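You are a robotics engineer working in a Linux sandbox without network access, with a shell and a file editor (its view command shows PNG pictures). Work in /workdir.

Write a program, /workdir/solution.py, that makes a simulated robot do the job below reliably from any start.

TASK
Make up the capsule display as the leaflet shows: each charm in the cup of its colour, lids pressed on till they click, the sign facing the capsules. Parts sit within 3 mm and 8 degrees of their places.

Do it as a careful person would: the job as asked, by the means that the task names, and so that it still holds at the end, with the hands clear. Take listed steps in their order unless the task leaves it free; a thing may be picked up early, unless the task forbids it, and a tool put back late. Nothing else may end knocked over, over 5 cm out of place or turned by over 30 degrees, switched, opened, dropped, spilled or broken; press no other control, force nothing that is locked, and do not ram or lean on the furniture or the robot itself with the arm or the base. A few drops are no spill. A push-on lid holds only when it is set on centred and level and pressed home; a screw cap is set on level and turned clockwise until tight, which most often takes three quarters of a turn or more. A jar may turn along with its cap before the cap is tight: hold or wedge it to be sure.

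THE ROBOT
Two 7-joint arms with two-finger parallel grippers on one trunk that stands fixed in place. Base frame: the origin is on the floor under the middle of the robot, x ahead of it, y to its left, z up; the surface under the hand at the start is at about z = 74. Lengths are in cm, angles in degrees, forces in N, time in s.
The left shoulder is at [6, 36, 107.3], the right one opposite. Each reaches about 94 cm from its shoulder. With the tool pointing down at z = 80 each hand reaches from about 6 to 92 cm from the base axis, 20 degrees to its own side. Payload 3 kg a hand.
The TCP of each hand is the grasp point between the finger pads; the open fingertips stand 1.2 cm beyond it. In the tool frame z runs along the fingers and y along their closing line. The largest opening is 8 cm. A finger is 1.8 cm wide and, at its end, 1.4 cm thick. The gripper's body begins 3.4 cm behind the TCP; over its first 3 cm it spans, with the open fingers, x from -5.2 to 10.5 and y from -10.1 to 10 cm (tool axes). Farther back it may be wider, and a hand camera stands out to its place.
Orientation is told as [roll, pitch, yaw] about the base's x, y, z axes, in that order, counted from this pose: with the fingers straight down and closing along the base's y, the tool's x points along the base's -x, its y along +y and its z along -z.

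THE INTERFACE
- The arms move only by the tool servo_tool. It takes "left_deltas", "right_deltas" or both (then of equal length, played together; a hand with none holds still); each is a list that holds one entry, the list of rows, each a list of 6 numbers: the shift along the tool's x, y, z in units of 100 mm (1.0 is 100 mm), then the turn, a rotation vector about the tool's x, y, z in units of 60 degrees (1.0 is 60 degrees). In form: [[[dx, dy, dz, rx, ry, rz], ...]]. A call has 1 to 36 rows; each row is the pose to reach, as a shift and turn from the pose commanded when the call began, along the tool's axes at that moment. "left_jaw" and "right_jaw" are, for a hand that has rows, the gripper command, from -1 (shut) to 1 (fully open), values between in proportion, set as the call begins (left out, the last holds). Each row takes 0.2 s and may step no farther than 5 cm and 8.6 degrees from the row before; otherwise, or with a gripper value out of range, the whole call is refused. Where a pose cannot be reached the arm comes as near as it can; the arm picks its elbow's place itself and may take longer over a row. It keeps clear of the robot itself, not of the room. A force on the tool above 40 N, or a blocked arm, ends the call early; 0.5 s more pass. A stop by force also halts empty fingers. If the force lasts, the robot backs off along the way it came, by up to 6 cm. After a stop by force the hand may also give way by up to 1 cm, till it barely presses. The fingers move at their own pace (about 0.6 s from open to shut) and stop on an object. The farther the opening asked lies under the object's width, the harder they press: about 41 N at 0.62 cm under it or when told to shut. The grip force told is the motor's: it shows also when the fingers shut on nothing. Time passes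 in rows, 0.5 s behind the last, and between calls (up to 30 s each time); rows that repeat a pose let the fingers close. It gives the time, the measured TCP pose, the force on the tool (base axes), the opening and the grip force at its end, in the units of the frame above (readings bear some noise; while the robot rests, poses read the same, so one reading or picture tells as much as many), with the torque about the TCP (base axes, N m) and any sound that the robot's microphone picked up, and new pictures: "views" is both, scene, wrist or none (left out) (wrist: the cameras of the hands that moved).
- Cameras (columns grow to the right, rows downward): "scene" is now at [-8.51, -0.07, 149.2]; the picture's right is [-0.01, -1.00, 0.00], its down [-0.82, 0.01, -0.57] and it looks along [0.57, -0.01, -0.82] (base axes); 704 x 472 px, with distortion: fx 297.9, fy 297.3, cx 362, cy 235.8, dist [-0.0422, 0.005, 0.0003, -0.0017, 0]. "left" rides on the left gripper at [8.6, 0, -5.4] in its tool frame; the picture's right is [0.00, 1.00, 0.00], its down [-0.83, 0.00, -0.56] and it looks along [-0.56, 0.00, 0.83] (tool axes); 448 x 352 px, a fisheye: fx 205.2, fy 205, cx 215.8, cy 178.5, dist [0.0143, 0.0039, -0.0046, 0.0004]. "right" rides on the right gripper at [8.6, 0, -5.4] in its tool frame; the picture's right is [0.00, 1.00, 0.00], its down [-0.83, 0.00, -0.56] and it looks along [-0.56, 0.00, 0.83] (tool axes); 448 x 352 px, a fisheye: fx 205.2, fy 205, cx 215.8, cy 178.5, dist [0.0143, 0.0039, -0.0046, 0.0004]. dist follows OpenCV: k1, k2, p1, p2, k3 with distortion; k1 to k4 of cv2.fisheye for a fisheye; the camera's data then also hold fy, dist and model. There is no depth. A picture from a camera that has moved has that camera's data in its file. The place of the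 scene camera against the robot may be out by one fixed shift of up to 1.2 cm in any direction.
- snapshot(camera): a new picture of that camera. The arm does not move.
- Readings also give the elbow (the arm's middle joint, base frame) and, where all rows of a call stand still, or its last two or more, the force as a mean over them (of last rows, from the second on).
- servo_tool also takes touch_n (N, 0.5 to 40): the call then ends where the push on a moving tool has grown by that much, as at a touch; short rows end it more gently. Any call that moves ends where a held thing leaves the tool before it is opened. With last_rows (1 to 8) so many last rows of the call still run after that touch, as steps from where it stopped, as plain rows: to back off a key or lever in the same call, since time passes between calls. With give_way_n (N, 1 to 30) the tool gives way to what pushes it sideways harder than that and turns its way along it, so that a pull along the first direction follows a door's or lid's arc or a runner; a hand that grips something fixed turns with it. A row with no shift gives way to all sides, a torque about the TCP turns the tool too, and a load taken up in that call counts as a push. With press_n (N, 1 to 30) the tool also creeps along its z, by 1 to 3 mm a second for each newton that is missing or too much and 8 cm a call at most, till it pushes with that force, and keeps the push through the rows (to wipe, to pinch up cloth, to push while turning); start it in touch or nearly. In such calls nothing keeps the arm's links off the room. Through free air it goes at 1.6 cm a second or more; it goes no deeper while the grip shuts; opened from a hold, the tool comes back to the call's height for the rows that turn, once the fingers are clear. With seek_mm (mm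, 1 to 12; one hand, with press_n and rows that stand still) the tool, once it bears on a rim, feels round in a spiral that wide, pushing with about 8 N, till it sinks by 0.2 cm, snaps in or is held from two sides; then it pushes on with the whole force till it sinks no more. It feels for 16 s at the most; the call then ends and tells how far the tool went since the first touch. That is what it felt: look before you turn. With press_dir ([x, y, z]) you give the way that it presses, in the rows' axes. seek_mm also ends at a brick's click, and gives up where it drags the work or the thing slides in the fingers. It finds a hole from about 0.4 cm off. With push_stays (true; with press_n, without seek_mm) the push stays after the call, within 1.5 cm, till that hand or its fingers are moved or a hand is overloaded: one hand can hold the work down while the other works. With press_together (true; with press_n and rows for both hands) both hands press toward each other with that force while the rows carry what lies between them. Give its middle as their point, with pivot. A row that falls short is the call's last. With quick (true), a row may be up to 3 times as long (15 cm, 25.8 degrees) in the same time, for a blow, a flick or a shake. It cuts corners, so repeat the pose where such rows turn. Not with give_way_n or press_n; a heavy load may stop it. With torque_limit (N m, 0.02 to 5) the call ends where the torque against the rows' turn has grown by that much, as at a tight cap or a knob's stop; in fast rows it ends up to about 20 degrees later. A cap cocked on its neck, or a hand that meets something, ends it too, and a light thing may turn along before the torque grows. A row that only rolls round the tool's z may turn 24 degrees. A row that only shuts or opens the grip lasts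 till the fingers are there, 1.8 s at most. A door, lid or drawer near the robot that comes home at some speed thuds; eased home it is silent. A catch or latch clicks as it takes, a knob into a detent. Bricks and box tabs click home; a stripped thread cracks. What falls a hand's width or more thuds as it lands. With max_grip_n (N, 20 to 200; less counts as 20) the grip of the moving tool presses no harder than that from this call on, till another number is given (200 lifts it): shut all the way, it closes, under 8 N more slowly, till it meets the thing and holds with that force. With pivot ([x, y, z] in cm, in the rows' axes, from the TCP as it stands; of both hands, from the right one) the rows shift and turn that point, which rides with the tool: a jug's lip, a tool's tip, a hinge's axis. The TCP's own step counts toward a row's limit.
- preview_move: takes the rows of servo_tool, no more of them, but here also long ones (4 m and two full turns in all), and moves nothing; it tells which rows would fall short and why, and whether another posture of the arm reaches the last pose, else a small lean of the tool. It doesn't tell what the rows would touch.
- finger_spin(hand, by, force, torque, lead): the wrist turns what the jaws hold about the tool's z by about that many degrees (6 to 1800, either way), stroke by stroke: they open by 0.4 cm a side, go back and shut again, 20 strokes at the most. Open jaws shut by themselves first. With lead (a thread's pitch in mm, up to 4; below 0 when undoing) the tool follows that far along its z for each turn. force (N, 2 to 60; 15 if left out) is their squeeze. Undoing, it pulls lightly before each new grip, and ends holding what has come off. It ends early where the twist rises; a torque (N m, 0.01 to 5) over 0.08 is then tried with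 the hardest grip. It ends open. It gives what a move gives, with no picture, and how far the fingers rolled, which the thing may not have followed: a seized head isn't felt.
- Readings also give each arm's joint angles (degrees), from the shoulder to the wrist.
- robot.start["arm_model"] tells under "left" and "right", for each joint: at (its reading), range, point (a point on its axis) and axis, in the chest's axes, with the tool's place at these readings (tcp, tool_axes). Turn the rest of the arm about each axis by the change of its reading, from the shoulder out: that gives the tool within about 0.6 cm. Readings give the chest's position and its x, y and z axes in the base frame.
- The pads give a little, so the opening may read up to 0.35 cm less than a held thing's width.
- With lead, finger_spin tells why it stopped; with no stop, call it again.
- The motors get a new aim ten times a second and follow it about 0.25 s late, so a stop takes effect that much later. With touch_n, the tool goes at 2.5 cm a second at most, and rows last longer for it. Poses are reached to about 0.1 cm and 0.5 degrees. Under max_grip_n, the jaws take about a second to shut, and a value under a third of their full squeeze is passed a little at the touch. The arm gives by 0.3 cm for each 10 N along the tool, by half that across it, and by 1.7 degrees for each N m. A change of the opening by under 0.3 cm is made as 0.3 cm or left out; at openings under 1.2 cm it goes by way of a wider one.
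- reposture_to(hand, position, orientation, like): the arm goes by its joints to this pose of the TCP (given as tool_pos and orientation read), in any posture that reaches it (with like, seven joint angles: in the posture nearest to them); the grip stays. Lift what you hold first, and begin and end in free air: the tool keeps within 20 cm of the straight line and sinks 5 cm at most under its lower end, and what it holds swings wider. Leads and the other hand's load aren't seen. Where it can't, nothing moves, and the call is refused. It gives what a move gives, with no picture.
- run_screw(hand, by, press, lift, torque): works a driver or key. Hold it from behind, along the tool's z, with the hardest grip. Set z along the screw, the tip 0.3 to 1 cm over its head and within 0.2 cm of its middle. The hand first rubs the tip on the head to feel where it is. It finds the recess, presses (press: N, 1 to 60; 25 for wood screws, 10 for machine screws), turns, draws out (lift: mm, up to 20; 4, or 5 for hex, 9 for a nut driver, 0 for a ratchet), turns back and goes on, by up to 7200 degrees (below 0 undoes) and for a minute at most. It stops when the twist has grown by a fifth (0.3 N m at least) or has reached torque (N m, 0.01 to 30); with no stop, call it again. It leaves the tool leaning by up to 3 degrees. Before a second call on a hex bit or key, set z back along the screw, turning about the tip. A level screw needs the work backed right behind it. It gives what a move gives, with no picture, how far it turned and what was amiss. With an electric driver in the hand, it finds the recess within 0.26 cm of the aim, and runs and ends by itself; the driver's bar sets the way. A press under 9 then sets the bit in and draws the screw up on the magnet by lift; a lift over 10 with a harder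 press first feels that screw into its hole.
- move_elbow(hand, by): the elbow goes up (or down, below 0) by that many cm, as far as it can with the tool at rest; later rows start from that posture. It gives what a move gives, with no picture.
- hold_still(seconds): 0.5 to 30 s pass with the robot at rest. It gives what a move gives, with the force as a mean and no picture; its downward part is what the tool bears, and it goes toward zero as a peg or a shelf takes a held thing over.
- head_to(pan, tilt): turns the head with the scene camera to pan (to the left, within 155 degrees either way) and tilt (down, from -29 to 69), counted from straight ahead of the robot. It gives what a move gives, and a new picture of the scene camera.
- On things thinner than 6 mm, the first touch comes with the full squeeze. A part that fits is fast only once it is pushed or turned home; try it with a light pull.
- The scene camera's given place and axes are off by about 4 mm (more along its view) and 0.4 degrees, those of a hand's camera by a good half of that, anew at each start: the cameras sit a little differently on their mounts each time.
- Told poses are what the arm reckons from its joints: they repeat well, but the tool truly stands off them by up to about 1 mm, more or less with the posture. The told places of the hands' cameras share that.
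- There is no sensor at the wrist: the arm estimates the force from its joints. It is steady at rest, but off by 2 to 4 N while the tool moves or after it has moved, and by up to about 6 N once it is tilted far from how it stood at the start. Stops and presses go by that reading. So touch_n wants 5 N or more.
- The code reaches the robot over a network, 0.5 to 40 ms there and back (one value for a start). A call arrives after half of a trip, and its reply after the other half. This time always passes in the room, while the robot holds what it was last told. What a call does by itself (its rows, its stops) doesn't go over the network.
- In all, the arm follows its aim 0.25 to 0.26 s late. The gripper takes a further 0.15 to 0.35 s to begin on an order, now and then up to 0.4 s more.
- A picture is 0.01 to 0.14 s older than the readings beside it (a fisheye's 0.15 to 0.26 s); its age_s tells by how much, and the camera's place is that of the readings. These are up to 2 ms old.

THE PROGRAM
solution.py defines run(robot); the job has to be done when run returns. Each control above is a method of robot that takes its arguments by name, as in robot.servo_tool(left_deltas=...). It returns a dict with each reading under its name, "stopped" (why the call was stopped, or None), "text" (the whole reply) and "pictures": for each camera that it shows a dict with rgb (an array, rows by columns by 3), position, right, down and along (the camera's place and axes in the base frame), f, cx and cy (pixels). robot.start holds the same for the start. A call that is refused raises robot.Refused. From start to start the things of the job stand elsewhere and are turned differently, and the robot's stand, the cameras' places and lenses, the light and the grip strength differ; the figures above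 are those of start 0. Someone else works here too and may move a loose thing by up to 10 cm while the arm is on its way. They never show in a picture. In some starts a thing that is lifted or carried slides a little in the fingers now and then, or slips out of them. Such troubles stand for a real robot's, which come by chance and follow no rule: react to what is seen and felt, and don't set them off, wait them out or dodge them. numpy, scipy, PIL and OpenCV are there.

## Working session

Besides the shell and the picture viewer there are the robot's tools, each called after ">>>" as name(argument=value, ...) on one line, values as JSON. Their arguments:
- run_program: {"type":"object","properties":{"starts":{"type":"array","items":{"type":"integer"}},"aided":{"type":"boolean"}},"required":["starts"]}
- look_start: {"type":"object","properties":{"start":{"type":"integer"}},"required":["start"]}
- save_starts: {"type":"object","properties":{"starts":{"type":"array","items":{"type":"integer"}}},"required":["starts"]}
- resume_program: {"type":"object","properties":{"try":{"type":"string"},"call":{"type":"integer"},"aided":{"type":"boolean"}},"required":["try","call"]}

Start 0 reads:
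time: 0.0
left_tool_pos: [53.1, 29.64, 107.74]
left_orientation: [0.0, 0.0, 0.0]
left_force: [0.0, 0.0, 0.0]
left_torque: [0.0, 0.0, 0.0]
left_grip_width: 7.99
left_finger_force: 0.0
left_joint angles: [1.6, -12.7, 5.8, 131.8, 1.5, 60.8, 6.5]
left_elbow: [7.0, 35.11, 139.9]
right_tool_pos: [64.03, -12.35, 103.77]
right_orientation: [0.0, 0.0, -0.1]
right_force: [0.0, 0.0, 0.0]
right_torque: [0.0, 0.0, 0.0]
right_grip_width: 7.99
right_finger_force: 0.0
right_joint angles: [18.2, 15.2, 4.4, 103.6, -1.3, 61.3, 23.1]
right_elbow: [21.19, -30.32, 135.59]
chest position: [-0.01, 0.02, 107.29]
chest axes: [[1.0, -0.0004, 0.0], [0.0004, 1.0, 0.0], [0.0, 0.0, 1.0]]
head pan, tilt: [-0.5, 55.6]
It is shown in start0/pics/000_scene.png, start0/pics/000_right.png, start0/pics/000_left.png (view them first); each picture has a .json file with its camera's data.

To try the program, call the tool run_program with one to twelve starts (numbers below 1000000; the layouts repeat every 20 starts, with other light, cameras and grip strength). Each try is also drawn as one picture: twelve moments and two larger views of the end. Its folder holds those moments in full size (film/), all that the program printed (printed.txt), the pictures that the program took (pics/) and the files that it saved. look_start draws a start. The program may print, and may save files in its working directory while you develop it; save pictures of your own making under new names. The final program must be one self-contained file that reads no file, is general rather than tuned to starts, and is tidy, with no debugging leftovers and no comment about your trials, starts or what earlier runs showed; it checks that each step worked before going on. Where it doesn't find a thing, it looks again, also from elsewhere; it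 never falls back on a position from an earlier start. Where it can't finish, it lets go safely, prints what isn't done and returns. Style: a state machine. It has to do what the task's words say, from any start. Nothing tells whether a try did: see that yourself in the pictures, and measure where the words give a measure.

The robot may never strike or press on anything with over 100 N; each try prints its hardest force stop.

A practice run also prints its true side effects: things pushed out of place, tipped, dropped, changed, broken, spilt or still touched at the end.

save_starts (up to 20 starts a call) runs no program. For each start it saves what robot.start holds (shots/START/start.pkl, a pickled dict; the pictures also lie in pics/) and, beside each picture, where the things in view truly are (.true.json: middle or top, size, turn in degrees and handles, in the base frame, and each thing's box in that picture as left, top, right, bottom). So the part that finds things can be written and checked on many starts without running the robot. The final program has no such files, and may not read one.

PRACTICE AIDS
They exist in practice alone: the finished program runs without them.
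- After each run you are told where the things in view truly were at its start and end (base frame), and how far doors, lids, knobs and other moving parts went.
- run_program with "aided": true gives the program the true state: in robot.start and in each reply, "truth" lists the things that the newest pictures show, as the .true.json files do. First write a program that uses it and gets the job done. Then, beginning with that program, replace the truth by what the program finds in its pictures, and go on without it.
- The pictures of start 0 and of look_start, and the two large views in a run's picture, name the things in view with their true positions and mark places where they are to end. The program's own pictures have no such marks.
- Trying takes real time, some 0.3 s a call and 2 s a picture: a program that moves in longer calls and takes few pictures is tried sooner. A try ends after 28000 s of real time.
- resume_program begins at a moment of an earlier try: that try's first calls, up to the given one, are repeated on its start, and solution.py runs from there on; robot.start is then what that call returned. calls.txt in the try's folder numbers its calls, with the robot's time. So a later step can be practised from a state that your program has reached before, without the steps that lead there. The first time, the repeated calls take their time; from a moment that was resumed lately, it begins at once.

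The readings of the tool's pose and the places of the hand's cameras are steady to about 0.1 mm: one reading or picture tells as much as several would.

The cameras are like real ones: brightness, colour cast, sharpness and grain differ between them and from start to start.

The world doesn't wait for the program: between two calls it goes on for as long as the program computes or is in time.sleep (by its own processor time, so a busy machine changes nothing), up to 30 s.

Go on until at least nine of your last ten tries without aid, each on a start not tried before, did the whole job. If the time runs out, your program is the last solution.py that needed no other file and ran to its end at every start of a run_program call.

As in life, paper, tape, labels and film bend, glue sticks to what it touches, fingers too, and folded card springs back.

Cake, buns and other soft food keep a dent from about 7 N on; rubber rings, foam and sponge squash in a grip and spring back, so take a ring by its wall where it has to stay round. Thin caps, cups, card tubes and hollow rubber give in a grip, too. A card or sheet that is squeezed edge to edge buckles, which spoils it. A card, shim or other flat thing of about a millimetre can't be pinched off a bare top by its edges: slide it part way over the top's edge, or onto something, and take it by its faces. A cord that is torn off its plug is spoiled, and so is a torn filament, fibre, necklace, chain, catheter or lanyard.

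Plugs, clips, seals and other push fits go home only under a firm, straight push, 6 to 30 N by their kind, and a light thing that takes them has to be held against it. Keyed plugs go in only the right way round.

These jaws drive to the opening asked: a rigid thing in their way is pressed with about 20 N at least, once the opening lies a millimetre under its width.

```bash
cd /workdir; ls -laR . | head -50; for f in start0/pics/*.json; do echo $f; cat $f; echo; done; nproc; python3 -c "import cv2, numpy, scipy; print(cv2.__version__, numpy.__version__, scipy.__version__)"
```

```text
.:
total 16
drwxr-xr-x  4 agent agent 4096 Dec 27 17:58 .
drwxr-xr-x 22 root  root  4096 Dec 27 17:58 ..
drwxr-xr-x  2 agent agent 4096 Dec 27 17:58 pics
drwxr-xr-x  3 agent agent 4096 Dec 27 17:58 start0

./pics:
total 8
drwxr-xr-x 2 agent agent 4096 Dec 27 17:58 .
drwxr-xr-x 4 agent agent 4096 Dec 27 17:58 ..

./start0:
total 12
drwxr-xr-x 3 agent agent 4096 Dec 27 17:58 .
drwxr-xr-x 4 agent agent 4096 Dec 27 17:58 ..
drwxr-xr-x 2 agent agent 4096 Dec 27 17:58 pics

./start0/pics:
total 1028
drwxr-xr-x 2 agent agent   4096 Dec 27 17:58 .
drwxr-xr-x 3 agent agent   4096 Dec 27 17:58 ..
-rw-r--r-- 1 agent agent    268 Jan  1  1970 000_left.json
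-rw-r--r-- 1 agent agent 285686 Jan  1  1970 000_left.png
-rw-r--r-- 1 agent agent    271 Jan  1  1970 000_right.json
-rw-r--r-- 1 agent agent 236220 Jan  1  1970 000_right.png
-rw-r--r-- 1 agent agent    269 Jan  1  1970 000_scene.json
-rw-r--r-- 1 agent agent 507021 Jan  1  1970 000_scene.png
start0/pics/000_left.json
{"position": [44.52, 29.68, 113.15], "right": [-0.0012, 1.0, -0.0002], "down": [0.827, 0.0012, 0.5624], "along": [0.5624, 0.0005, -0.827], "f": 205.2, "cx": 215.8, "cy": 178.5, "fy": 205.0, "dist": [0.0143, 0.0039, -0.0046, 0.0004], "model": "fisheye", "age_s": 0.242}
start0/pics/000_right.json
{"position": [55.43, -12.31, 109.24], "right": [-0.0008, 1.0, -0.0001], "down": [0.8273, 0.0006, 0.5617], "along": [0.5617, 0.0003, -0.8273], "f": 205.2, "cx": 215.8, "cy": 178.5, "fy": 205.0, "dist": [0.0143, 0.0039, -0.0046, 0.0004], "model": "fisheye", "age_s": 0.168}
start0/pics/000_scene.json
{"position": [-8.51, -0.07, 149.2], "right": [-0.0091, -1.0, 0.0], "down": [-0.825, 0.0075, -0.5652], "along": [0.5651, -0.0052, -0.825], "f": 297.9, "cx": 362.0, "cy": 235.8, "fy": 297.3, "dist": [-0.0422, 0.005, 0.0003, -0.0017, 0], "model": "radial", "age_s": 0.039}
2
4.12.0 2.3.5 1.16.1
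```

View /workdir/start0/pics/000_scene.png

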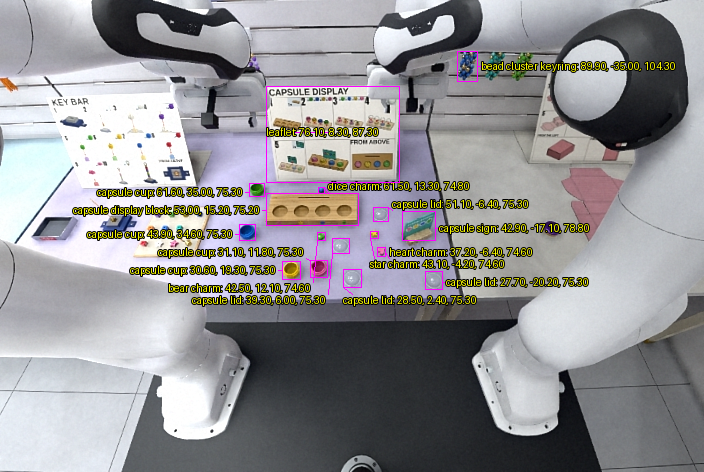

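View /workdir/start0/pics/000_right.png

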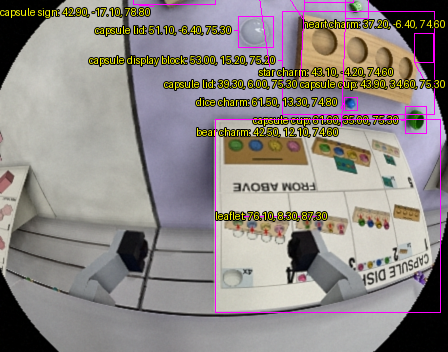

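View /workdir/start0/pics/000_left.png

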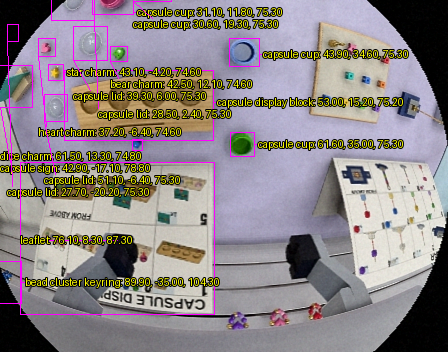

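>>> save_starts(starts=[0,1,2,3,4,5,6,7,8,9,10,11,12,13,14,15,16,17,18,19])

```text
shots/0: start.pkl, pics/000_scene.true.json, pics/000_right.true.json, pics/000_left.true.json
shots/1: start.pkl, pics/000_scene.true.json, pics/000_right.true.json, pics/000_left.true.json
shots/2: start.pkl, pics/000_scene.true.json, pics/000_right.true.json, pics/000_left.true.json
shots/3: start.pkl, pics/000_scene.true.json, pics/000_right.true.json, pics/000_left.true.json
shots/4: start.pkl, pics/000_scene.true.json, pics/000_right.true.json, pics/000_left.true.json
shots/5: start.pkl, pics/000_scene.true.json, pics/000_right.true.json, pics/000_left.true.json
shots/6: start.pkl, pics/000_scene.true.json, pics/000_right.true.json, pics/000_left.true.json
shots/7: start.pkl, pics/000_scene.true.json, pics/000_right.true.json, pics/000_left.true.json
shots/8: start.pkl, pics/000_scene.true.json, pics/000_right.true.json, pics/000_left.true.json
shots/9: start.pkl, pics/000_scene.true.json, pics/000_right.true.json, pics/000_left.true.json
shots/10: start.pkl, pics/000_scene.true.json, pics/000_right.true.json, pics/000_left.true.json
shots/11: start.pkl, pics/000_scene.true.json, pics/000_right.true.json, pics/000_left.true.json
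shots/12: start.pkl, pics/000_scene.true.json, pics/000_right.true.json, pics/000_left.true.json
shots/13: start.pkl, pics/000_scene.true.json, pics/000_right.true.json, pics/000_left.true.json
shots/14: start.pkl, pics/000_scene.true.json, pics/000_right.true.json, pics/000_left.true.json
shots/15: start.pkl, pics/000_scene.true.json, pics/000_right.true.json, pics/000_left.true.json
shots/16: start.pkl, pics/000_scene.true.json, pics/000_right.true.json, pics/000_left.true.json
shots/17: start.pkl, pics/000_scene.true.json, pics/000_right.true.json, pics/000_left.true.json
shots/18: start.pkl, pics/000_scene.true.json, pics/000_right.true.json, pics/000_left.true.json
shots/19: start.pkl, pics/000_scene.true.json, pics/000_right.true.json, pics/000_left.true.json
```

>>> look_start(start=1)

```text
time: 0.0
left_tool_pos: [64.42, 24.46, 103.68]
left_orientation: [0.0, 0.0, 0.0]
left_force: [0.0, 0.0, 0.0]
left_torque: [0.0, 0.0, 0.0]
left_grip_width: 7.99
left_finger_force: 0.0
left_joint angles: [6.6, 9.9, 4.8, 111.0, -1.0, 59.1, 11.8]
left_elbow: [19.4, 33.79, 136.98]
right_tool_pos: [59.13, -29.08, 101.14]
right_orientation: [0.1, -0.1, -0.1]
right_force: [0.0, 0.0, 0.0]
right_torque: [0.0, 0.0, 0.0]
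right_grip_width: 7.99
right_finger_force: 0.1
right_joint angles: [5.0, 1.8, 2.4, 125.6, 0.0, 52.5, 7.5]
right_elbow: [15.19, -34.8, 138.59]
chest position: [-0.02, -0.01, 107.29]
chest axes: [[1.0, 0.0, 0.0], [0.0, 1.0, 0.0], [0.0, 0.0, 1.0]]
head pan, tilt: [2.9, 54.3]
pictures: runs/002_start1/pics/000_scene.png, runs/002_start1/pics/000_right.png, runs/002_start1/pics/000_left.png
```

```bash
cd /workdir; ls; ls shots/0 shots/0/pics; cat shots/0/pics/000_scene.true.json; echo; python3 -c "
import pickle
d=pickle.load(open('shots/0/start.pkl','rb'))
for k,v in d.items():
    if k!='pictures': print(k,':',v)
for k,v in d['pictures'].items(): print(k,{a:(b if a!='rgb' else b.shape) for a,b in v.items()})
"
```

```text
pics
runs
shots
start0
shots/0:
pics
start.pkl

shots/0/pics:
000_left.json
000_left.png
000_left.true.json
000_right.json
000_right.png
000_right.true.json
000_scene.json
000_scene.png
000_scene.true.json
{"time_s": 0.0, "things": [{"name": "capsule display block", "centre": [53.0, 15.2, 75.2], "size": [28.4, 11.2, 2.5], "yaw": -90.0, "tilt": 0, "foot_top_z": [74.0, 76.5], "box": [266, 193, 358, 225]}, {"name": "capsule cup", "centre": [31.1, 11.8, 75.3], "size": [4.7, 4.7, 2.7], "yaw": 173.0, "tilt": 0, "foot_top_z": [74.0, 76.7], "box": [310, 260, 327, 277]}, {"name": "heart charm", "centre": [37.2, -6.4, 74.6], "size": [2.4, 2.2, 1.3], "yaw": 31.0, "tilt": 0, "foot_top_z": [74.0, 75.3], "box": [377, 247, 385, 256]}, {"name": "capsule cup", "centre": [30.6, 19.3, 75.3], "size": [4.7, 4.7, 2.7], "yaw": 88.0, "tilt": 0, "foot_top_z": [74.0, 76.7], "box": [282, 261, 300, 279]}, {"name": "star charm", "centre": [43.1, -4.2, 74.6], "size": [2.4, 2.3, 1.3], "yaw": 62.0, "tilt": 0, "foot_top_z": [74.0, 75.3], "box": [370, 231, 378, 238]}, {"name": "capsule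 cup", "centre": [43.9, 34.6, 75.3], "size": [4.7, 4.7, 2.7], "yaw": -32.0, "tilt": 0, "foot_top_z": [74.0, 76.7], "box": [239, 224, 255, 240]}, {"name": "dice charm", "centre": [61.5, 13.3, 74.8], "size": [1.7, 1.7, 1.7], "yaw": -133.0, "tilt": 0, "foot_top_z": [74.0, 75.7], "box": [318, 187, 324, 193]}, {"name": "capsule cup", "centre": [61.6, 35.0, 75.3], "size": [4.7, 4.7, 2.7], "yaw": 69.0, "tilt": 0, "foot_top_z": [74.0, 76.7], "box": [249, 183, 264, 196]}, {"name": "bear charm", "centre": [42.5, 12.1, 74.6], "size": [2.0, 2.1, 1.3], "yaw": -138.0, "tilt": 0, "foot_top_z": [74.0, 75.3], "box": [317, 232, 325, 240]}, {"name": "capsule sign", "centre": [42.9, -17.1, 78.8], "size": [10.0, 0.3, 8.5], "yaw": -65.0, "tilt": 0, "foot_top_z": [74.6, 83.1], "box": [402, 211, 435, 240]}, {"name": "capsule lid", "centre": [28.5, 2.4, 75.3], "size": [4.8, 4.8, 2.6], "yaw": 81.0, "tilt": 0, "foot_top_z": [74.0, 76.6], "box": [343, 269, 361, 287]}, {"name": "capsule lid", "centre": [39.3, 6.0, 75.3], "size": [4.8, 4.8, 2.6], "yaw": -5.0, "tilt": 0, "foot_top_z": [74.0, 76.6], "box": [332, 238, 349, 253]}, {"name": "capsule lid", "centre": [51.1, -6.4, 75.3], "size": [4.8, 4.8, 2.6], "yaw": 112.0, "tilt": 0, "foot_top_z": [74.0, 76.6], "box": [373, 207, 388, 221]}, {"name": "capsule lid", "centre": [27.7, -20.2, 75.3], "size": [4.8, 4.8, 2.6], "yaw": -53.0, "tilt": 0, "foot_top_z": [74.0, 76.6], "box": [425, 271, 442, 289]}, {"name": "leaflet", "centre": [76.1, 8.3, 87.3], "size": [42.0, 19.3, 26.5], "yaw": -90.0, "tilt": 0, "foot_top_z": [74.0, 100.5], "box": [266, 86, 399, 182]}, {"name": "bead cluster keyring", "centre": [89.9, -35.0, 104.3], "size": [4.9, 12.7, 2.8], "yaw": -96.0, "tilt": 90, "foot_top_z": [98.0, 110.7], "box": [457, 51, 477, 81]}]}
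stopped : None
text : time: 0.0
left_tool_pos: [53.1, 29.64, 107.74]
left_orientation: [0.0, 0.0, 0.0]
left_force: [0.0, 0.0, 0.0]
left_torque: [0.0, 0.0, 0.0]
left_grip_width: 7.99
left_finger_force: 0.0
left_joint angles: [1.6, -12.7, 5.8, 131.8, 1.5, 60.8, 6.5]
left_elbow: [7.0, 35.11, 139.9]
right_tool_pos: [64.03, -12.35, 103.77]
right_orientation: [0.0, 0.0, -0.1]
right_force: [0.0, 0.0, 0.0]
right_torque: [0.0, 0.0, 0.0]
right_grip_width: 7.99
right_finger_force: 0.0
right_joint angles: [18.2, 15.2, 4.4, 103.6, -1.3, 61.3, 23.1]
right_elbow: [21.19, -30.32, 135.59]
chest position: [-0.01, 0.02, 107.29]
chest axes: [[1.0, -0.0004, 0.0], [0.0004, 1.0, 0.0], [0.0, 0.0, 1.0]]
head pan, tilt: [-0.5, 55.6]
time : 0.0
left_tool_pos : [53.1, 29.64, 107.74]
left_orientation : [0.0, 0.0, 0.0]
left_force : [0.0, 0.0, 0.0]
left_torque : [0.0, 0.0, 0.0]
left_grip_width : 7.99
left_finger_force : 0.0
left_joint angles : [1.6, -12.7, 5.8, 131.8, 1.5, 60.8, 6.5]
left_elbow : [7.0, 35.11, 139.9]
right_tool_pos : [64.03, -12.35, 103.77]
right_orientation : [0.0, 0.0, -0.1]
right_force : [0.0, 0.0, 0.0]
right_torque : [0.0, 0.0, 0.0]
right_grip_width : 7.99
right_finger_force : 0.0
right_joint angles : [18.2, 15.2, 4.4, 103.6, -1.3, 61.3, 23.1]
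right_elbow : [21.19, -30.32, 135.59]
chest position : [-0.01, 0.02, 107.29]
chest axes : [[1.0, -0.0004, 0.0], [0.0004, 1.0, 0.0], [0.0, 0.0, 1.0]]
head pan, tilt : [-0.5, 55.6]
arm_model : {'left': {'at': [1.56, -12.71, 5.8, 131.79, 1.46, 60.83, 6.51], 'range': [[-164.0, 164.0], [-99.0, 99.0], [-164.0, 164.0], [6.0, 174.0], [-164.0, 164.0], [-33.0, 179.0], [-209.0, 119.0]], 'point': [[6.0, 36.0, 0.0], [6.0, 36.0, 0.0], [-0.95, 36.19, 30.83], [7.03, 35.14, 32.63], [44.32, 30.67, 21.14], [44.32, 30.67, 21.14], [53.07, 29.67, 10.45]], 'axis': [[0.0, 0.0, -1.0], [0.0273, 0.9996, 0.0], [0.22, -0.006, -0.9755], [0.1258, 0.9918, 0.0223], [-0.8679, 0.0991, 0.4868], [0.1135, 0.9935, 0.0], [-0.0006, 0.0001, 1.0]], 'slides': [False, False, False, False, False, False, False], 'tcp': [53.08, 29.67, 0.45], 'tool_axes': [[-1.0, 0.0002, -0.0006], [0.0002, 1.0, -0.0001], [0.0006, -0.0001, -1.0]]}, 'right': {'at': [18.2, 15.17, 4.36, 103.55, -1.29, 61.32, 23.08], 'range': [[-164.0, 164.0], [-99.0, 99.0], [-164.0, 164.0], [6.0, 174.0], [-164.0, 164.0], [-33.0, 179.0], [-209.0, 119.0]], 'point': [[6.0, -36.0, 0.0], [6.0, -36.0, 0.0], [13.86, -33.42, 30.5], [21.2, -30.34, 28.35], [55.92, -15.78, 17.16], [55.92, -15.78, 17.16], [64.02, -12.34, 6.46]], 'axis': [[0.0, 0.0, 1.0], [-0.3123, 0.95, 0.0], [0.2486, 0.0818, 0.9651], [-0.3812, 0.9243, 0.0199], [0.8074, 0.3433, -0.4799], [-0.3912, 0.9203, 0.0001], [0.0, 0.0001, -1.0]], 'slides': [False, False, False, False, False, False, False], 'tcp': [64.02, -12.34, -3.54], 'tool_axes': [[-1.0, 0.0008, 0.0], [0.0008, 1.0, 0.0001], [0.0, 0.0001, -1.0]]}}
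scene {'position': array([-8.510e+00, -7.000e-02,  1.492e+02]), 'right': array([-0.0091, -1.    ,  0.    ]), 'down': array([-0.825 ,  0.0075, -0.5652]), 'along': array([ 0.5651, -0.0052, -0.825 ]), 'f': 297.9, 'cx': 362.0, 'cy': 235.8, 'fy': 297.3, 'dist': array([-0.0422,  0.005 ,  0.0003, -0.0017,  0.    ]), 'model': 'radial', 'age_s': 0.039, 'rgb': (472, 704, 3)}
right {'position': array([ 55.43, -12.31, 109.24]), 'right': array([-8.e-04,  1.e+00, -1.e-04]), 'down': array([8.273e-01, 6.000e-04, 5.617e-01]), 'along': array([ 5.617e-01,  3.000e-04, -8.273e-01]), 'f': 205.2, 'cx': 215.8, 'cy': 178.5, 'fy': 205.0, 'dist': array([ 0.0143,  0.0039, -0.0046,  0.0004]), 'model': 'fisheye', 'age_s': 0.168, 'rgb': (352, 448, 3)}
left {'position': array([ 44.52,  29.68, 113.15]), 'right': array([-1.2e-03,  1.0e+00, -2.0e-04]), 'down': array([0.827 , 0.0012, 0.5624]), 'along': array([ 5.624e-01,  5.000e-04, -8.270e-01]), 'f': 205.2, 'cx': 215.8, 'cy': 178.5, 'fy': 205.0, 'dist': array([ 0.0143,  0.0039, -0.0046,  0.0004]), 'model': 'fisheye', 'age_s': 0.242, 'rgb': (352, 448, 3)}
```

View /workdir/runs/002_start1/pics/000_scene.png

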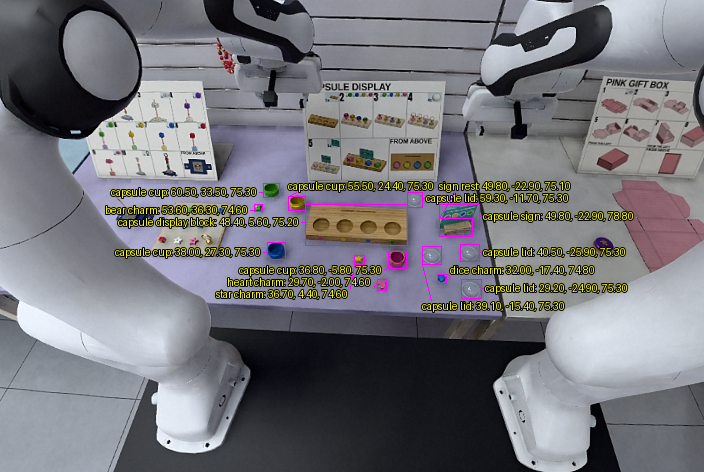

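```bash
cd /workdir; cat > survey.py <<'E'
import json,pickle,numpy as np,cv2
for s in range(20):
    seen={}
    for c in ('scene','left','right'):
        for t in json.load(open(f'shots/{s}/pics/000_{c}.true.json'))['things']:
            seen[(t['name'],tuple(t['centre']))]=t
    d=pickle.load(open(f'shots/{s}/start.pkl','rb'))
    print('==',s,d['left_tool_pos'],d['right_tool_pos'],d['head pan, tilt'], d['pictures']['scene']['rgb'].shape, d['pictures']['left']['rgb'].shape, d['pictures']['left']['f'],d['pictures']['left']['model'])
    for k in sorted(seen):
        t=seen[k]; print('   ',t['name'],t['centre'],t['size'],t['yaw'],t['tilt'],t['foot_top_z'], {a:b for a,b in t.items() if a not in('name','centre','size','yaw','tilt','foot_top_z','box')} or '')
E
python3 survey.py > survey.txt; head -130 survey.txt; grep == survey.txt
```

```text
== 0 [53.1, 29.64, 107.74] [64.03, -12.35, 103.77] [-0.5, 55.6] (472, 704, 3) (352, 448, 3) 205.2 fisheye
    bead cluster keyring [89.9, -35.0, 104.3] [4.9, 12.7, 2.8] -96.0 90 [98.0, 110.7] 
    bear charm [42.5, 12.1, 74.6] [2.0, 2.1, 1.3] -138.0 0 [74.0, 75.3] 
    capsule cup [30.6, 19.3, 75.3] [4.7, 4.7, 2.7] 88.0 0 [74.0, 76.7] 
    capsule cup [31.1, 11.8, 75.3] [4.7, 4.7, 2.7] 173.0 0 [74.0, 76.7] 
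    capsule cup [43.9, 34.6, 75.3] [4.7, 4.7, 2.7] -32.0 0 [74.0, 76.7] 
    capsule cup [61.6, 35.0, 75.3] [4.7, 4.7, 2.7] 69.0 0 [74.0, 76.7] 
    capsule display block [53.0, 15.2, 75.2] [28.4, 11.2, 2.5] -90.0 0 [74.0, 76.5] 
    capsule lid [27.7, -20.2, 75.3] [4.8, 4.8, 2.6] -53.0 0 [74.0, 76.6] 
    capsule lid [28.5, 2.4, 75.3] [4.8, 4.8, 2.6] 81.0 0 [74.0, 76.6] 
    capsule lid [39.3, 6.0, 75.3] [4.8, 4.8, 2.6] -5.0 0 [74.0, 76.6] 
    capsule lid [51.1, -6.4, 75.3] [4.8, 4.8, 2.6] 112.0 0 [74.0, 76.6] 
    capsule sign [42.9, -17.1, 78.8] [10.0, 0.3, 8.5] -65.0 0 [74.6, 83.1] 
    dice charm [61.5, 13.3, 74.8] [1.7, 1.7, 1.7] -133.0 0 [74.0, 75.7] 
    heart charm [37.2, -6.4, 74.6] [2.4, 2.2, 1.3] 31.0 0 [74.0, 75.3] 
    leaflet [76.1, 8.3, 87.3] [42.0, 19.3, 26.5] -90.0 0 [74.0, 100.5] 
    star charm [43.1, -4.2, 74.6] [2.4, 2.3, 1.3] 62.0 0 [74.0, 75.3] 
== 1 [64.42, 24.46, 103.68] [59.13, -29.08, 101.14] [2.9, 54.3] (472, 704, 3) (352, 448, 3) 205.2 fisheye
    bead loop [89.9, 29.5, 104.1] [5.0, 13.2, 1.3] -86.0 90 [97.4, 110.7] 
    bear charm [53.6, 36.3, 74.6] [2.0, 2.1, 1.3] 177.0 0 [74.0, 75.3] 
    capsule cup [36.8, -5.8, 75.3] [4.7, 4.7, 2.7] 152.0 0 [74.0, 76.7] 
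    capsule cup [38.0, 27.3, 75.3] [4.7, 4.7, 2.7] -179.0 0 [74.0, 76.7] 
    capsule cup [55.5, 24.4, 75.3] [4.7, 4.7, 2.7] 69.0 0 [74.0, 76.7] 
    capsule cup [60.5, 33.5, 75.3] [4.7, 4.7, 2.7] 122.0 0 [74.0, 76.7] 
    capsule display block [48.4, 5.6, 75.2] [28.4, 11.2, 2.5] -91.0 0 [74.0, 76.5] 
    capsule lid [29.2, -24.9, 75.3] [4.8, 4.8, 2.6] 171.0 0 [74.0, 76.6] 
    capsule lid [39.1, -15.4, 75.3] [4.8, 4.8, 2.6] -92.0 0 [74.0, 76.6] 
    capsule lid [40.5, -25.9, 75.3] [4.8, 4.8, 2.6] 87.0 0 [74.0, 76.6] 
    capsule lid [59.3, -11.7, 75.3] [4.8, 4.8, 2.6] -105.0 0 [74.0, 76.6] 
    capsule sign [49.8, -22.9, 78.8] [10.0, 0.3, 8.5] -74.0 0 [74.6, 83.1] 
    dice charm [32.0, -17.4, 74.8] [1.7, 1.7, 1.7] -58.0 0 [74.0, 75.7] 
    heart charm [29.7, -2.0, 74.6] [2.4, 2.2, 1.3] 28.0 0 [74.0, 75.3] 
    sign rest [49.8, -22.9, 75.1] [8.0, 5.0, 2.2] -74.0 0 [74.0, 76.2] 
    star charm [36.7, 4.4, 74.6] [2.4, 2.3, 1.3] 123.0 0 [74.0, 75.3] 
== 2 [58.74, 35.27, 106.14] [51.73, -21.52, 106.1] [4.9, 54.0] (472, 704, 3) (352, 448, 3) 205.2 fisheye
    bear charm [36.8, 28.7, 74.6] [2.0, 2.1, 1.3] 13.0 0 [74.0, 75.3] 
    capsule cup [31.3, 19.6, 75.3] [4.7, 4.7, 2.7] 106.0 0 [74.0, 76.7] 
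    capsule cup [32.6, 42.1, 75.3] [4.7, 4.7, 2.7] 158.0 0 [74.0, 76.7] 
    capsule cup [39.8, 12.9, 75.3] [4.7, 4.7, 2.7] 67.0 0 [74.0, 76.7] 
    capsule cup [42.0, 34.7, 75.3] [4.7, 4.7, 2.7] -91.0 0 [74.0, 76.7] 
    capsule display block [55.2, 9.9, 75.2] [28.4, 11.2, 2.5] 92.0 0 [74.0, 76.5] 
    capsule lid [34.2, -10.1, 75.3] [4.8, 4.8, 2.6] 177.0 0 [74.0, 76.6] 
    capsule lid [37.2, -26.4, 75.3] [4.8, 4.8, 2.6] 108.0 0 [74.0, 76.6] 
    capsule lid [40.2, -0.7, 75.3] [4.8, 4.8, 2.6] -60.0 0 [74.0, 76.6] 
    capsule lid [41.6, -17.9, 75.3] [4.8, 4.8, 2.6] -59.0 0 [74.0, 76.6] 
    capsule sign [57.8, -11.5, 78.8] [10.0, 0.3, 8.5] -60.0 0 [74.6, 83.1] 
    cracked bead [56.1, 46.6, 75.6] [1.4, 1.4, 1.4] -95.0 0 [74.9, 76.3] 
    dice charm [38.2, 5.2, 74.8] [1.7, 1.7, 1.7] 172.0 0 [74.0, 75.7] 
    heart charm [38.4, 19.8, 74.6] [2.4, 2.2, 1.3] 26.0 0 [74.0, 75.3] 
    sign rest [57.8, -11.5, 75.1] [8.0, 5.0, 2.2] -60.0 0 [74.0, 76.2] 
    star charm [55.9, 29.3, 74.6] [2.4, 2.3, 1.3] -173.0 0 [74.0, 75.3] 
== 3 [51.61, 14.9, 99.24] [58.17, -38.85, 102.01] [3.1, 49.7] (472, 704, 3) (352, 448, 3) 205.2 fisheye
    bear charm [50.1, -20.0, 74.6] [2.0, 2.1, 1.3] -167.0 0 [74.0, 75.3] 
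    capsule cup [45.1, 31.4, 75.3] [4.7, 4.7, 2.7] -172.0 0 [74.0, 76.7] 
    capsule cup [48.4, 0.5, 75.3] [4.7, 4.7, 2.7] 46.0 0 [74.0, 76.7] 
    capsule cup [56.9, 18.1, 75.3] [4.7, 4.7, 2.7] 106.0 0 [74.0, 76.7] 
    capsule cup [61.1, 26.2, 75.3] [4.7, 4.7, 2.7] 15.0 0 [74.0, 76.7] 
    capsule display block [69.3, -6.5, 75.2] [28.4, 11.2, 2.5] -77.0 0 [74.0, 76.5] 
    capsule lid [47.3, -35.8, 75.3] [4.8, 4.8, 2.6] 163.0 0 [74.0, 76.6] 
    capsule lid [50.0, -25.8, 75.3] [4.8, 4.8, 2.6] 16.0 0 [74.0, 76.6] 
    capsule lid [55.4, -13.5, 75.3] [4.8, 4.8, 2.6] -76.0 0 [74.0, 76.6] 
    capsule lid [60.3, -31.3, 75.3] [4.8, 4.8, 2.6] 41.0 0 [74.0, 76.6] 
    capsule sign [70.7, -30.3, 78.8] [10.0, 0.3, 8.5] -74.0 0 [74.6, 83.1] 
    dice charm [41.6, -36.7, 74.8] [1.7, 1.7, 1.7] 162.0 0 [74.0, 75.7] 
    heart charm [43.3, 14.0, 74.6] [2.4, 2.2, 1.3] 48.0 0 [74.0, 75.3] 
    screw-on key ring [54.9, 36.5, 77.0] [2.8, 1.5, 4.1] -90.0 0 [74.9, 79.0] 
    sign rest [70.7, -30.3, 75.1] [8.0, 5.0, 2.2] -74.0 0 [74.0, 76.2] 
    star charm [50.2, 15.9, 74.6] [2.4, 2.3, 1.3] -34.0 0 [74.0, 75.3] 
== 4 [48.13, 5.99, 102.07] [46.56, -29.49, 98.61] [0.0, 55.0] (472, 704, 3) (352, 448, 3) 205.2 fisheye
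    bear charm [52.5, 21.2, 74.6] [2.0, 2.1, 1.3] 14.0 0 [74.0, 75.3] 
    capsule cup [32.1, 15.8, 75.3] [4.7, 4.7, 2.7] -152.0 0 [74.0, 76.7] 
    capsule cup [35.1, 34.7, 75.3] [4.7, 4.7, 2.7] -86.0 0 [74.0, 76.7] 
    capsule cup [36.1, 25.4, 75.3] [4.7, 4.7, 2.7] -170.0 0 [74.0, 76.7] 
    capsule cup [46.2, 28.8, 75.3] [4.7, 4.7, 2.7] -138.0 0 [74.0, 76.7] 
    capsule display block [49.5, 1.0, 75.2] [28.4, 11.2, 2.5] -90.0 0 [74.0, 76.5] 
    capsule lid [33.5, -6.0, 75.3] [4.8, 4.8, 2.6] -14.0 0 [74.0, 76.6] 
    capsule lid [34.8, -18.5, 75.3] [4.8, 4.8, 2.6] -158.0 0 [74.0, 76.6] 
    capsule lid [35.2, -28.6, 75.3] [4.8, 4.8, 2.6] -113.0 0 [74.0, 76.6] 
    capsule lid [55.4, -34.9, 75.3] [4.8, 4.8, 2.6] -174.0 0 [74.0, 76.6] 
    capsule sign [54.6, -24.4, 78.8] [10.0, 0.3, 8.5] -85.0 0 [74.6, 83.1] 
    dice charm [51.9, -16.5, 74.8] [1.7, 1.7, 1.7] -151.0 0 [74.0, 75.7] 
    heart charm [46.9, 18.5, 74.6] [2.4, 2.2, 1.3] 83.0 0 [74.0, 75.3] 
    leaflet [76.4, -9.1, 87.3] [42.0, 19.3, 26.5] -78.0 0 [74.0, 100.5] 
    sign rest [54.6, -24.4, 75.1] [8.0, 5.0, 2.2] -85.0 0 [74.0, 76.2] 
    star charm [58.4, -12.7, 74.6] [2.4, 2.3, 1.3] -135.0 0 [74.0, 75.3] 
== 5 [67.05, 4.74, 103.28] [37.86, -36.58, 105.11] [-5.8, 51.3] (472, 704, 3) (352, 448, 3) 205.2 fisheye
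    bead loop [94.9, 19.5, 104.1] [5.0, 13.2, 1.3] -86.0 90 [97.4, 110.7] 
    bear charm [36.7, 25.2, 74.6] [2.0, 2.1, 1.3] 51.0 0 [74.0, 75.3] 
    capsule cup [41.0, 6.0, 75.3] [4.7, 4.7, 2.7] 45.0 0 [74.0, 76.7] 
    capsule cup [46.7, 17.6, 75.3] [4.7, 4.7, 2.7] 36.0 0 [74.0, 76.7] 
    capsule cup [62.7, 28.8, 75.3] [4.7, 4.7, 2.7] -171.0 0 [74.0, 76.7] 
    capsule cup [64.9, -11.1, 75.3] [4.7, 4.7, 2.7] -161.0 0 [74.0, 76.7] 
    capsule display block [54.5, -4.2, 75.2] [28.4, 11.2, 2.5] -89.0 0 [74.0, 76.5] 
    capsule lid [33.9, -33.1, 75.3] [4.8, 4.8, 2.6] -35.0 0 [74.0, 76.6] 
    capsule lid [33.9, -12.1, 75.3] [4.8, 4.8, 2.6] 66.0 0 [74.0, 76.6] 
    capsule lid [41.3, -20.6, 75.3] [4.8, 4.8, 2.6] -92.0 0 [74.0, 76.6] 
    capsule lid [58.0, -22.5, 75.3] [4.8, 4.8, 2.6] 0.0 0 [74.0, 76.6] 
    capsule sign [63.0, -32.5, 78.8] [10.0, 0.3, 8.5] -62.0 0 [74.6, 83.1] 
    dice charm [52.2, -30.8, 74.8] [1.7, 1.7, 1.7] 89.0 0 [74.0, 75.7] 
    heart charm [43.1, -6.3, 74.6] [2.4, 2.2, 1.3] 41.0 0 [74.0, 75.3] 
    leaflet [83.1, -9.4, 87.3] [42.0, 19.3, 26.5] -82.0 0 [74.0, 100.5] 
    star charm [43.8, -0.7, 74.6] [2.4, 2.3, 1.3] -70.0 0 [74.0, 75.3] 
== 6 [52.04, -3.88, 104.54] [43.52, -41.95, 102.97] [-3.4, 51.3] (472, 704, 3) (352, 448, 3) 205.2 fisheye
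    bear charm [53.1, 5.6, 74.6] [2.0, 2.1, 1.3] 166.0 0 [74.0, 75.3] 
    capsule cup [37.9, 24.2, 75.3] [4.7, 4.7, 2.7] -9.0 0 [74.0, 76.7] 
    capsule cup [38.8, 5.1, 75.3] [4.7, 4.7, 2.7] 124.0 0 [74.0, 76.7] 
    capsule cup [48.4, -13.2, 75.3] [4.7, 4.7, 2.7] -107.0 0 [74.0, 76.7] 
    capsule cup [59.5, 22.8, 75.3] [4.7, 4.7, 2.7] -8.0 0 [74.0, 76.7] 
    capsule display block [64.0, -10.6, 75.2] [28.4, 11.2, 2.5] 100.0 0 [74.0, 76.5] 
    capsule lid [40.1, -22.4, 75.3] [4.8, 4.8, 2.6] -63.0 0 [74.0, 76.6] 
    capsule lid [42.5, -30.8, 75.3] [4.8, 4.8, 2.6] -84.0 0 [74.0, 76.6] 
    capsule lid [48.8, -21.3, 75.3] [4.8, 4.8, 2.6] 73.0 0 [74.0, 76.6] 
    capsule lid [54.9, -31.3, 75.3] [4.8, 4.8, 2.6] -69.0 0 [74.0, 76.6] 
    capsule sign [67.5, -35.4, 78.8] [10.0, 0.3, 8.5] -69.0 0 [74.6, 83.1] 
    dice charm [52.1, -39.5, 74.8] [1.7, 1.7, 1.7] 151.0 0 [74.0, 75.7] 
    heart charm [49.1, -4.2, 74.6] [2.4, 2.2, 1.3] 65.0 0 [74.0, 75.3] 
    leaflet [84.1, -17.5, 87.3] [42.0, 19.3, 26.5] -91.0 0 [74.0, 100.5] 
    sign rest [67.5, -35.4, 75.1] [8.0, 5.0, 2.2] -69.0 0 [74.0, 76.2] 
    star charm [74.5, 8.2, 74.6] [2.4, 2.3, 1.3] -37.0 0 [74.0, 75.3] 
== 7 [57.97, 2.34, 106.56] [48.6, -38.02, 101.87] [-4.6, 51.4] (472, 704, 3) (352, 448, 3) 205.2 fisheye
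    bear charm [41.4, 17.8, 74.6] [2.0, 2.1, 1.3] -160.0 0 [74.0, 75.3] 
    capsule cup [47.4, 20.7, 75.3] [4.7, 4.7, 2.7] 180.0 0 [74.0, 76.7] 
    capsule cup [50.1, 11.3, 75.3] [4.7, 4.7, 2.7] 88.0 0 [74.0, 76.7] 
    capsule cup [56.2, 19.3, 75.3] [4.7, 4.7, 2.7] -143.0 0 [74.0, 76.7] 
    capsule cup [69.9, -10.0, 75.3] [4.7, 4.7, 2.7] 127.0 0 [74.0, 76.7] 
    capsule display block [59.5, -9.0, 75.2] [28.4, 11.2, 2.5] -90.0 0 [74.0, 76.5] 
    capsule lid [43.8, -22.8, 75.3] [4.8, 4.8, 2.6] 16.0 0 [74.0, 76.6] 
    capsule lid [45.9, -0.2, 75.3] [4.8, 4.8, 2.6] 77.0 0 [74.0, 76.6] 
    capsule lid [58.1, -35.3, 75.3] [4.8, 4.8, 2.6] -33.0 0 [74.0, 76.6] 
    capsule lid [59.2, -43.0, 75.3] [4.8, 4.8, 2.6] 0.0 0 [74.0, 76.6] 
== 0 [53.1, 29.64, 107.74] [64.03, -12.35, 103.77] [-0.5, 55.6] (472, 704, 3) (352, 448, 3) 205.2 fisheye
== 1 [64.42, 24.46, 103.68] [59.13, -29.08, 101.14] [2.9, 54.3] (472, 704, 3) (352, 448, 3) 205.2 fisheye
== 2 [58.74, 35.27, 106.14] [51.73, -21.52, 106.1] [4.9, 54.0] (472, 704, 3) (352, 448, 3) 205.2 fisheye
== 3 [51.61, 14.9, 99.24] [58.17, -38.85, 102.01] [3.1, 49.7] (472, 704, 3) (352, 448, 3) 205.2 fisheye
== 4 [48.13, 5.99, 102.07] [46.56, -29.49, 98.61] [0.0, 55.0] (472, 704, 3) (352, 448, 3) 205.2 fisheye
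== 5 [67.05, 4.74, 103.28] [37.86, -36.58, 105.11] [-5.8, 51.3] (472, 704, 3) (352, 448, 3) 205.2 fisheye
== 6 [52.04, -3.88, 104.54] [43.52, -41.95, 102.97] [-3.4, 51.3] (472, 704, 3) (352, 448, 3) 205.2 fisheye
== 7 [57.97, 2.34, 106.56] [48.6, -38.02, 101.87] [-4.6, 51.4] (472, 704, 3) (352, 448, 3) 205.2 fisheye
== 8 [51.64, 9.39, 98.78] [57.24, -33.22, 106.76] [-1.9, 56.2] (472, 704, 3) (352, 448, 3) 205.2 fisheye
== 9 [57.72, 35.02, 104.3] [49.67, -18.26, 108.45] [5.6, 56.8] (472, 704, 3) (352, 448, 3) 205.2 fisheye
== 10 [50.7, 13.02, 102.76] [43.34, -28.68, 104.39] [-3.9, 57.8] (472, 704, 3) (352, 448, 3) 205.2 fisheye
== 11 [59.91, 26.11, 104.45] [61.81, -20.87, 99.95] [0.1, 54.0] (472, 704, 3) (352, 448, 3) 205.2 fisheye
== 12 [62.81, 11.41, 106.06] [58.42, -30.77, 104.8] [-5.9, 50.3] (472, 704, 3) (352, 448, 3) 205.2 fisheye
== 13 [65.27, 16.59, 108.36] [52.62, -33.23, 107.96] [-6.8, 56.8] (472, 704, 3) (352, 448, 3) 205.2 fisheye
== 14 [62.09, 27.24, 102.79] [58.01, -13.72, 104.45] [8.3, 53.3] (472, 704, 3) (352, 448, 3) 205.2 fisheye
== 15 [50.67, 36.69, 108.06] [47.96, -7.17, 101.24] [13.2, 57.2] (472, 704, 3) (352, 448, 3) 205.2 fisheye
== 16 [53.57, 25.94, 107.39] [65.46, -24.54, 106.91] [6.0, 53.6] (472, 704, 3) (352, 448, 3) 205.2 fisheye
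== 17 [49.1, 30.09, 99.92] [49.6, -20.85, 100.22] [8.4, 55.1] (472, 704, 3) (352, 448, 3) 205.2 fisheye
== 18 [55.36, 17.45, 100.55] [56.45, -33.96, 104.55] [-5.4, 47.1] (472, 704, 3) (352, 448, 3) 205.2 fisheye
== 19 [49.44, 17.45, 98.59] [60.77, -30.22, 103.19] [-6.4, 49.0] (472, 704, 3) (352, 448, 3) 205.2 fisheye
```

```bash
cd /workdir; mkdir -p v; python3 -c "
import pickle,cv2,numpy as np
for g in range(4):
    ims=[]
    for s in range(g*5,g*5+5):
        d=pickle.load(open(f'shots/{s}/start.pkl','rb'))
        im=d['pictures']['scene']['rgb'][60:330,170:540,::-1]
        im=cv2.resize(im,None,fx=1.8,fy=1.8,interpolation=cv2.INTER_CUBIC)
        cv2.putText(im,str(s),(5,30),0,1,(0,0,255),2)
        ims.append(im)
    ims.append(ims[0]*0)
    cv2.imwrite(f'v/m{g}.png',np.vstack([np.hstack(ims[:3]),np.hstack(ims[3:])]))
"
```

```text
(no output)
```

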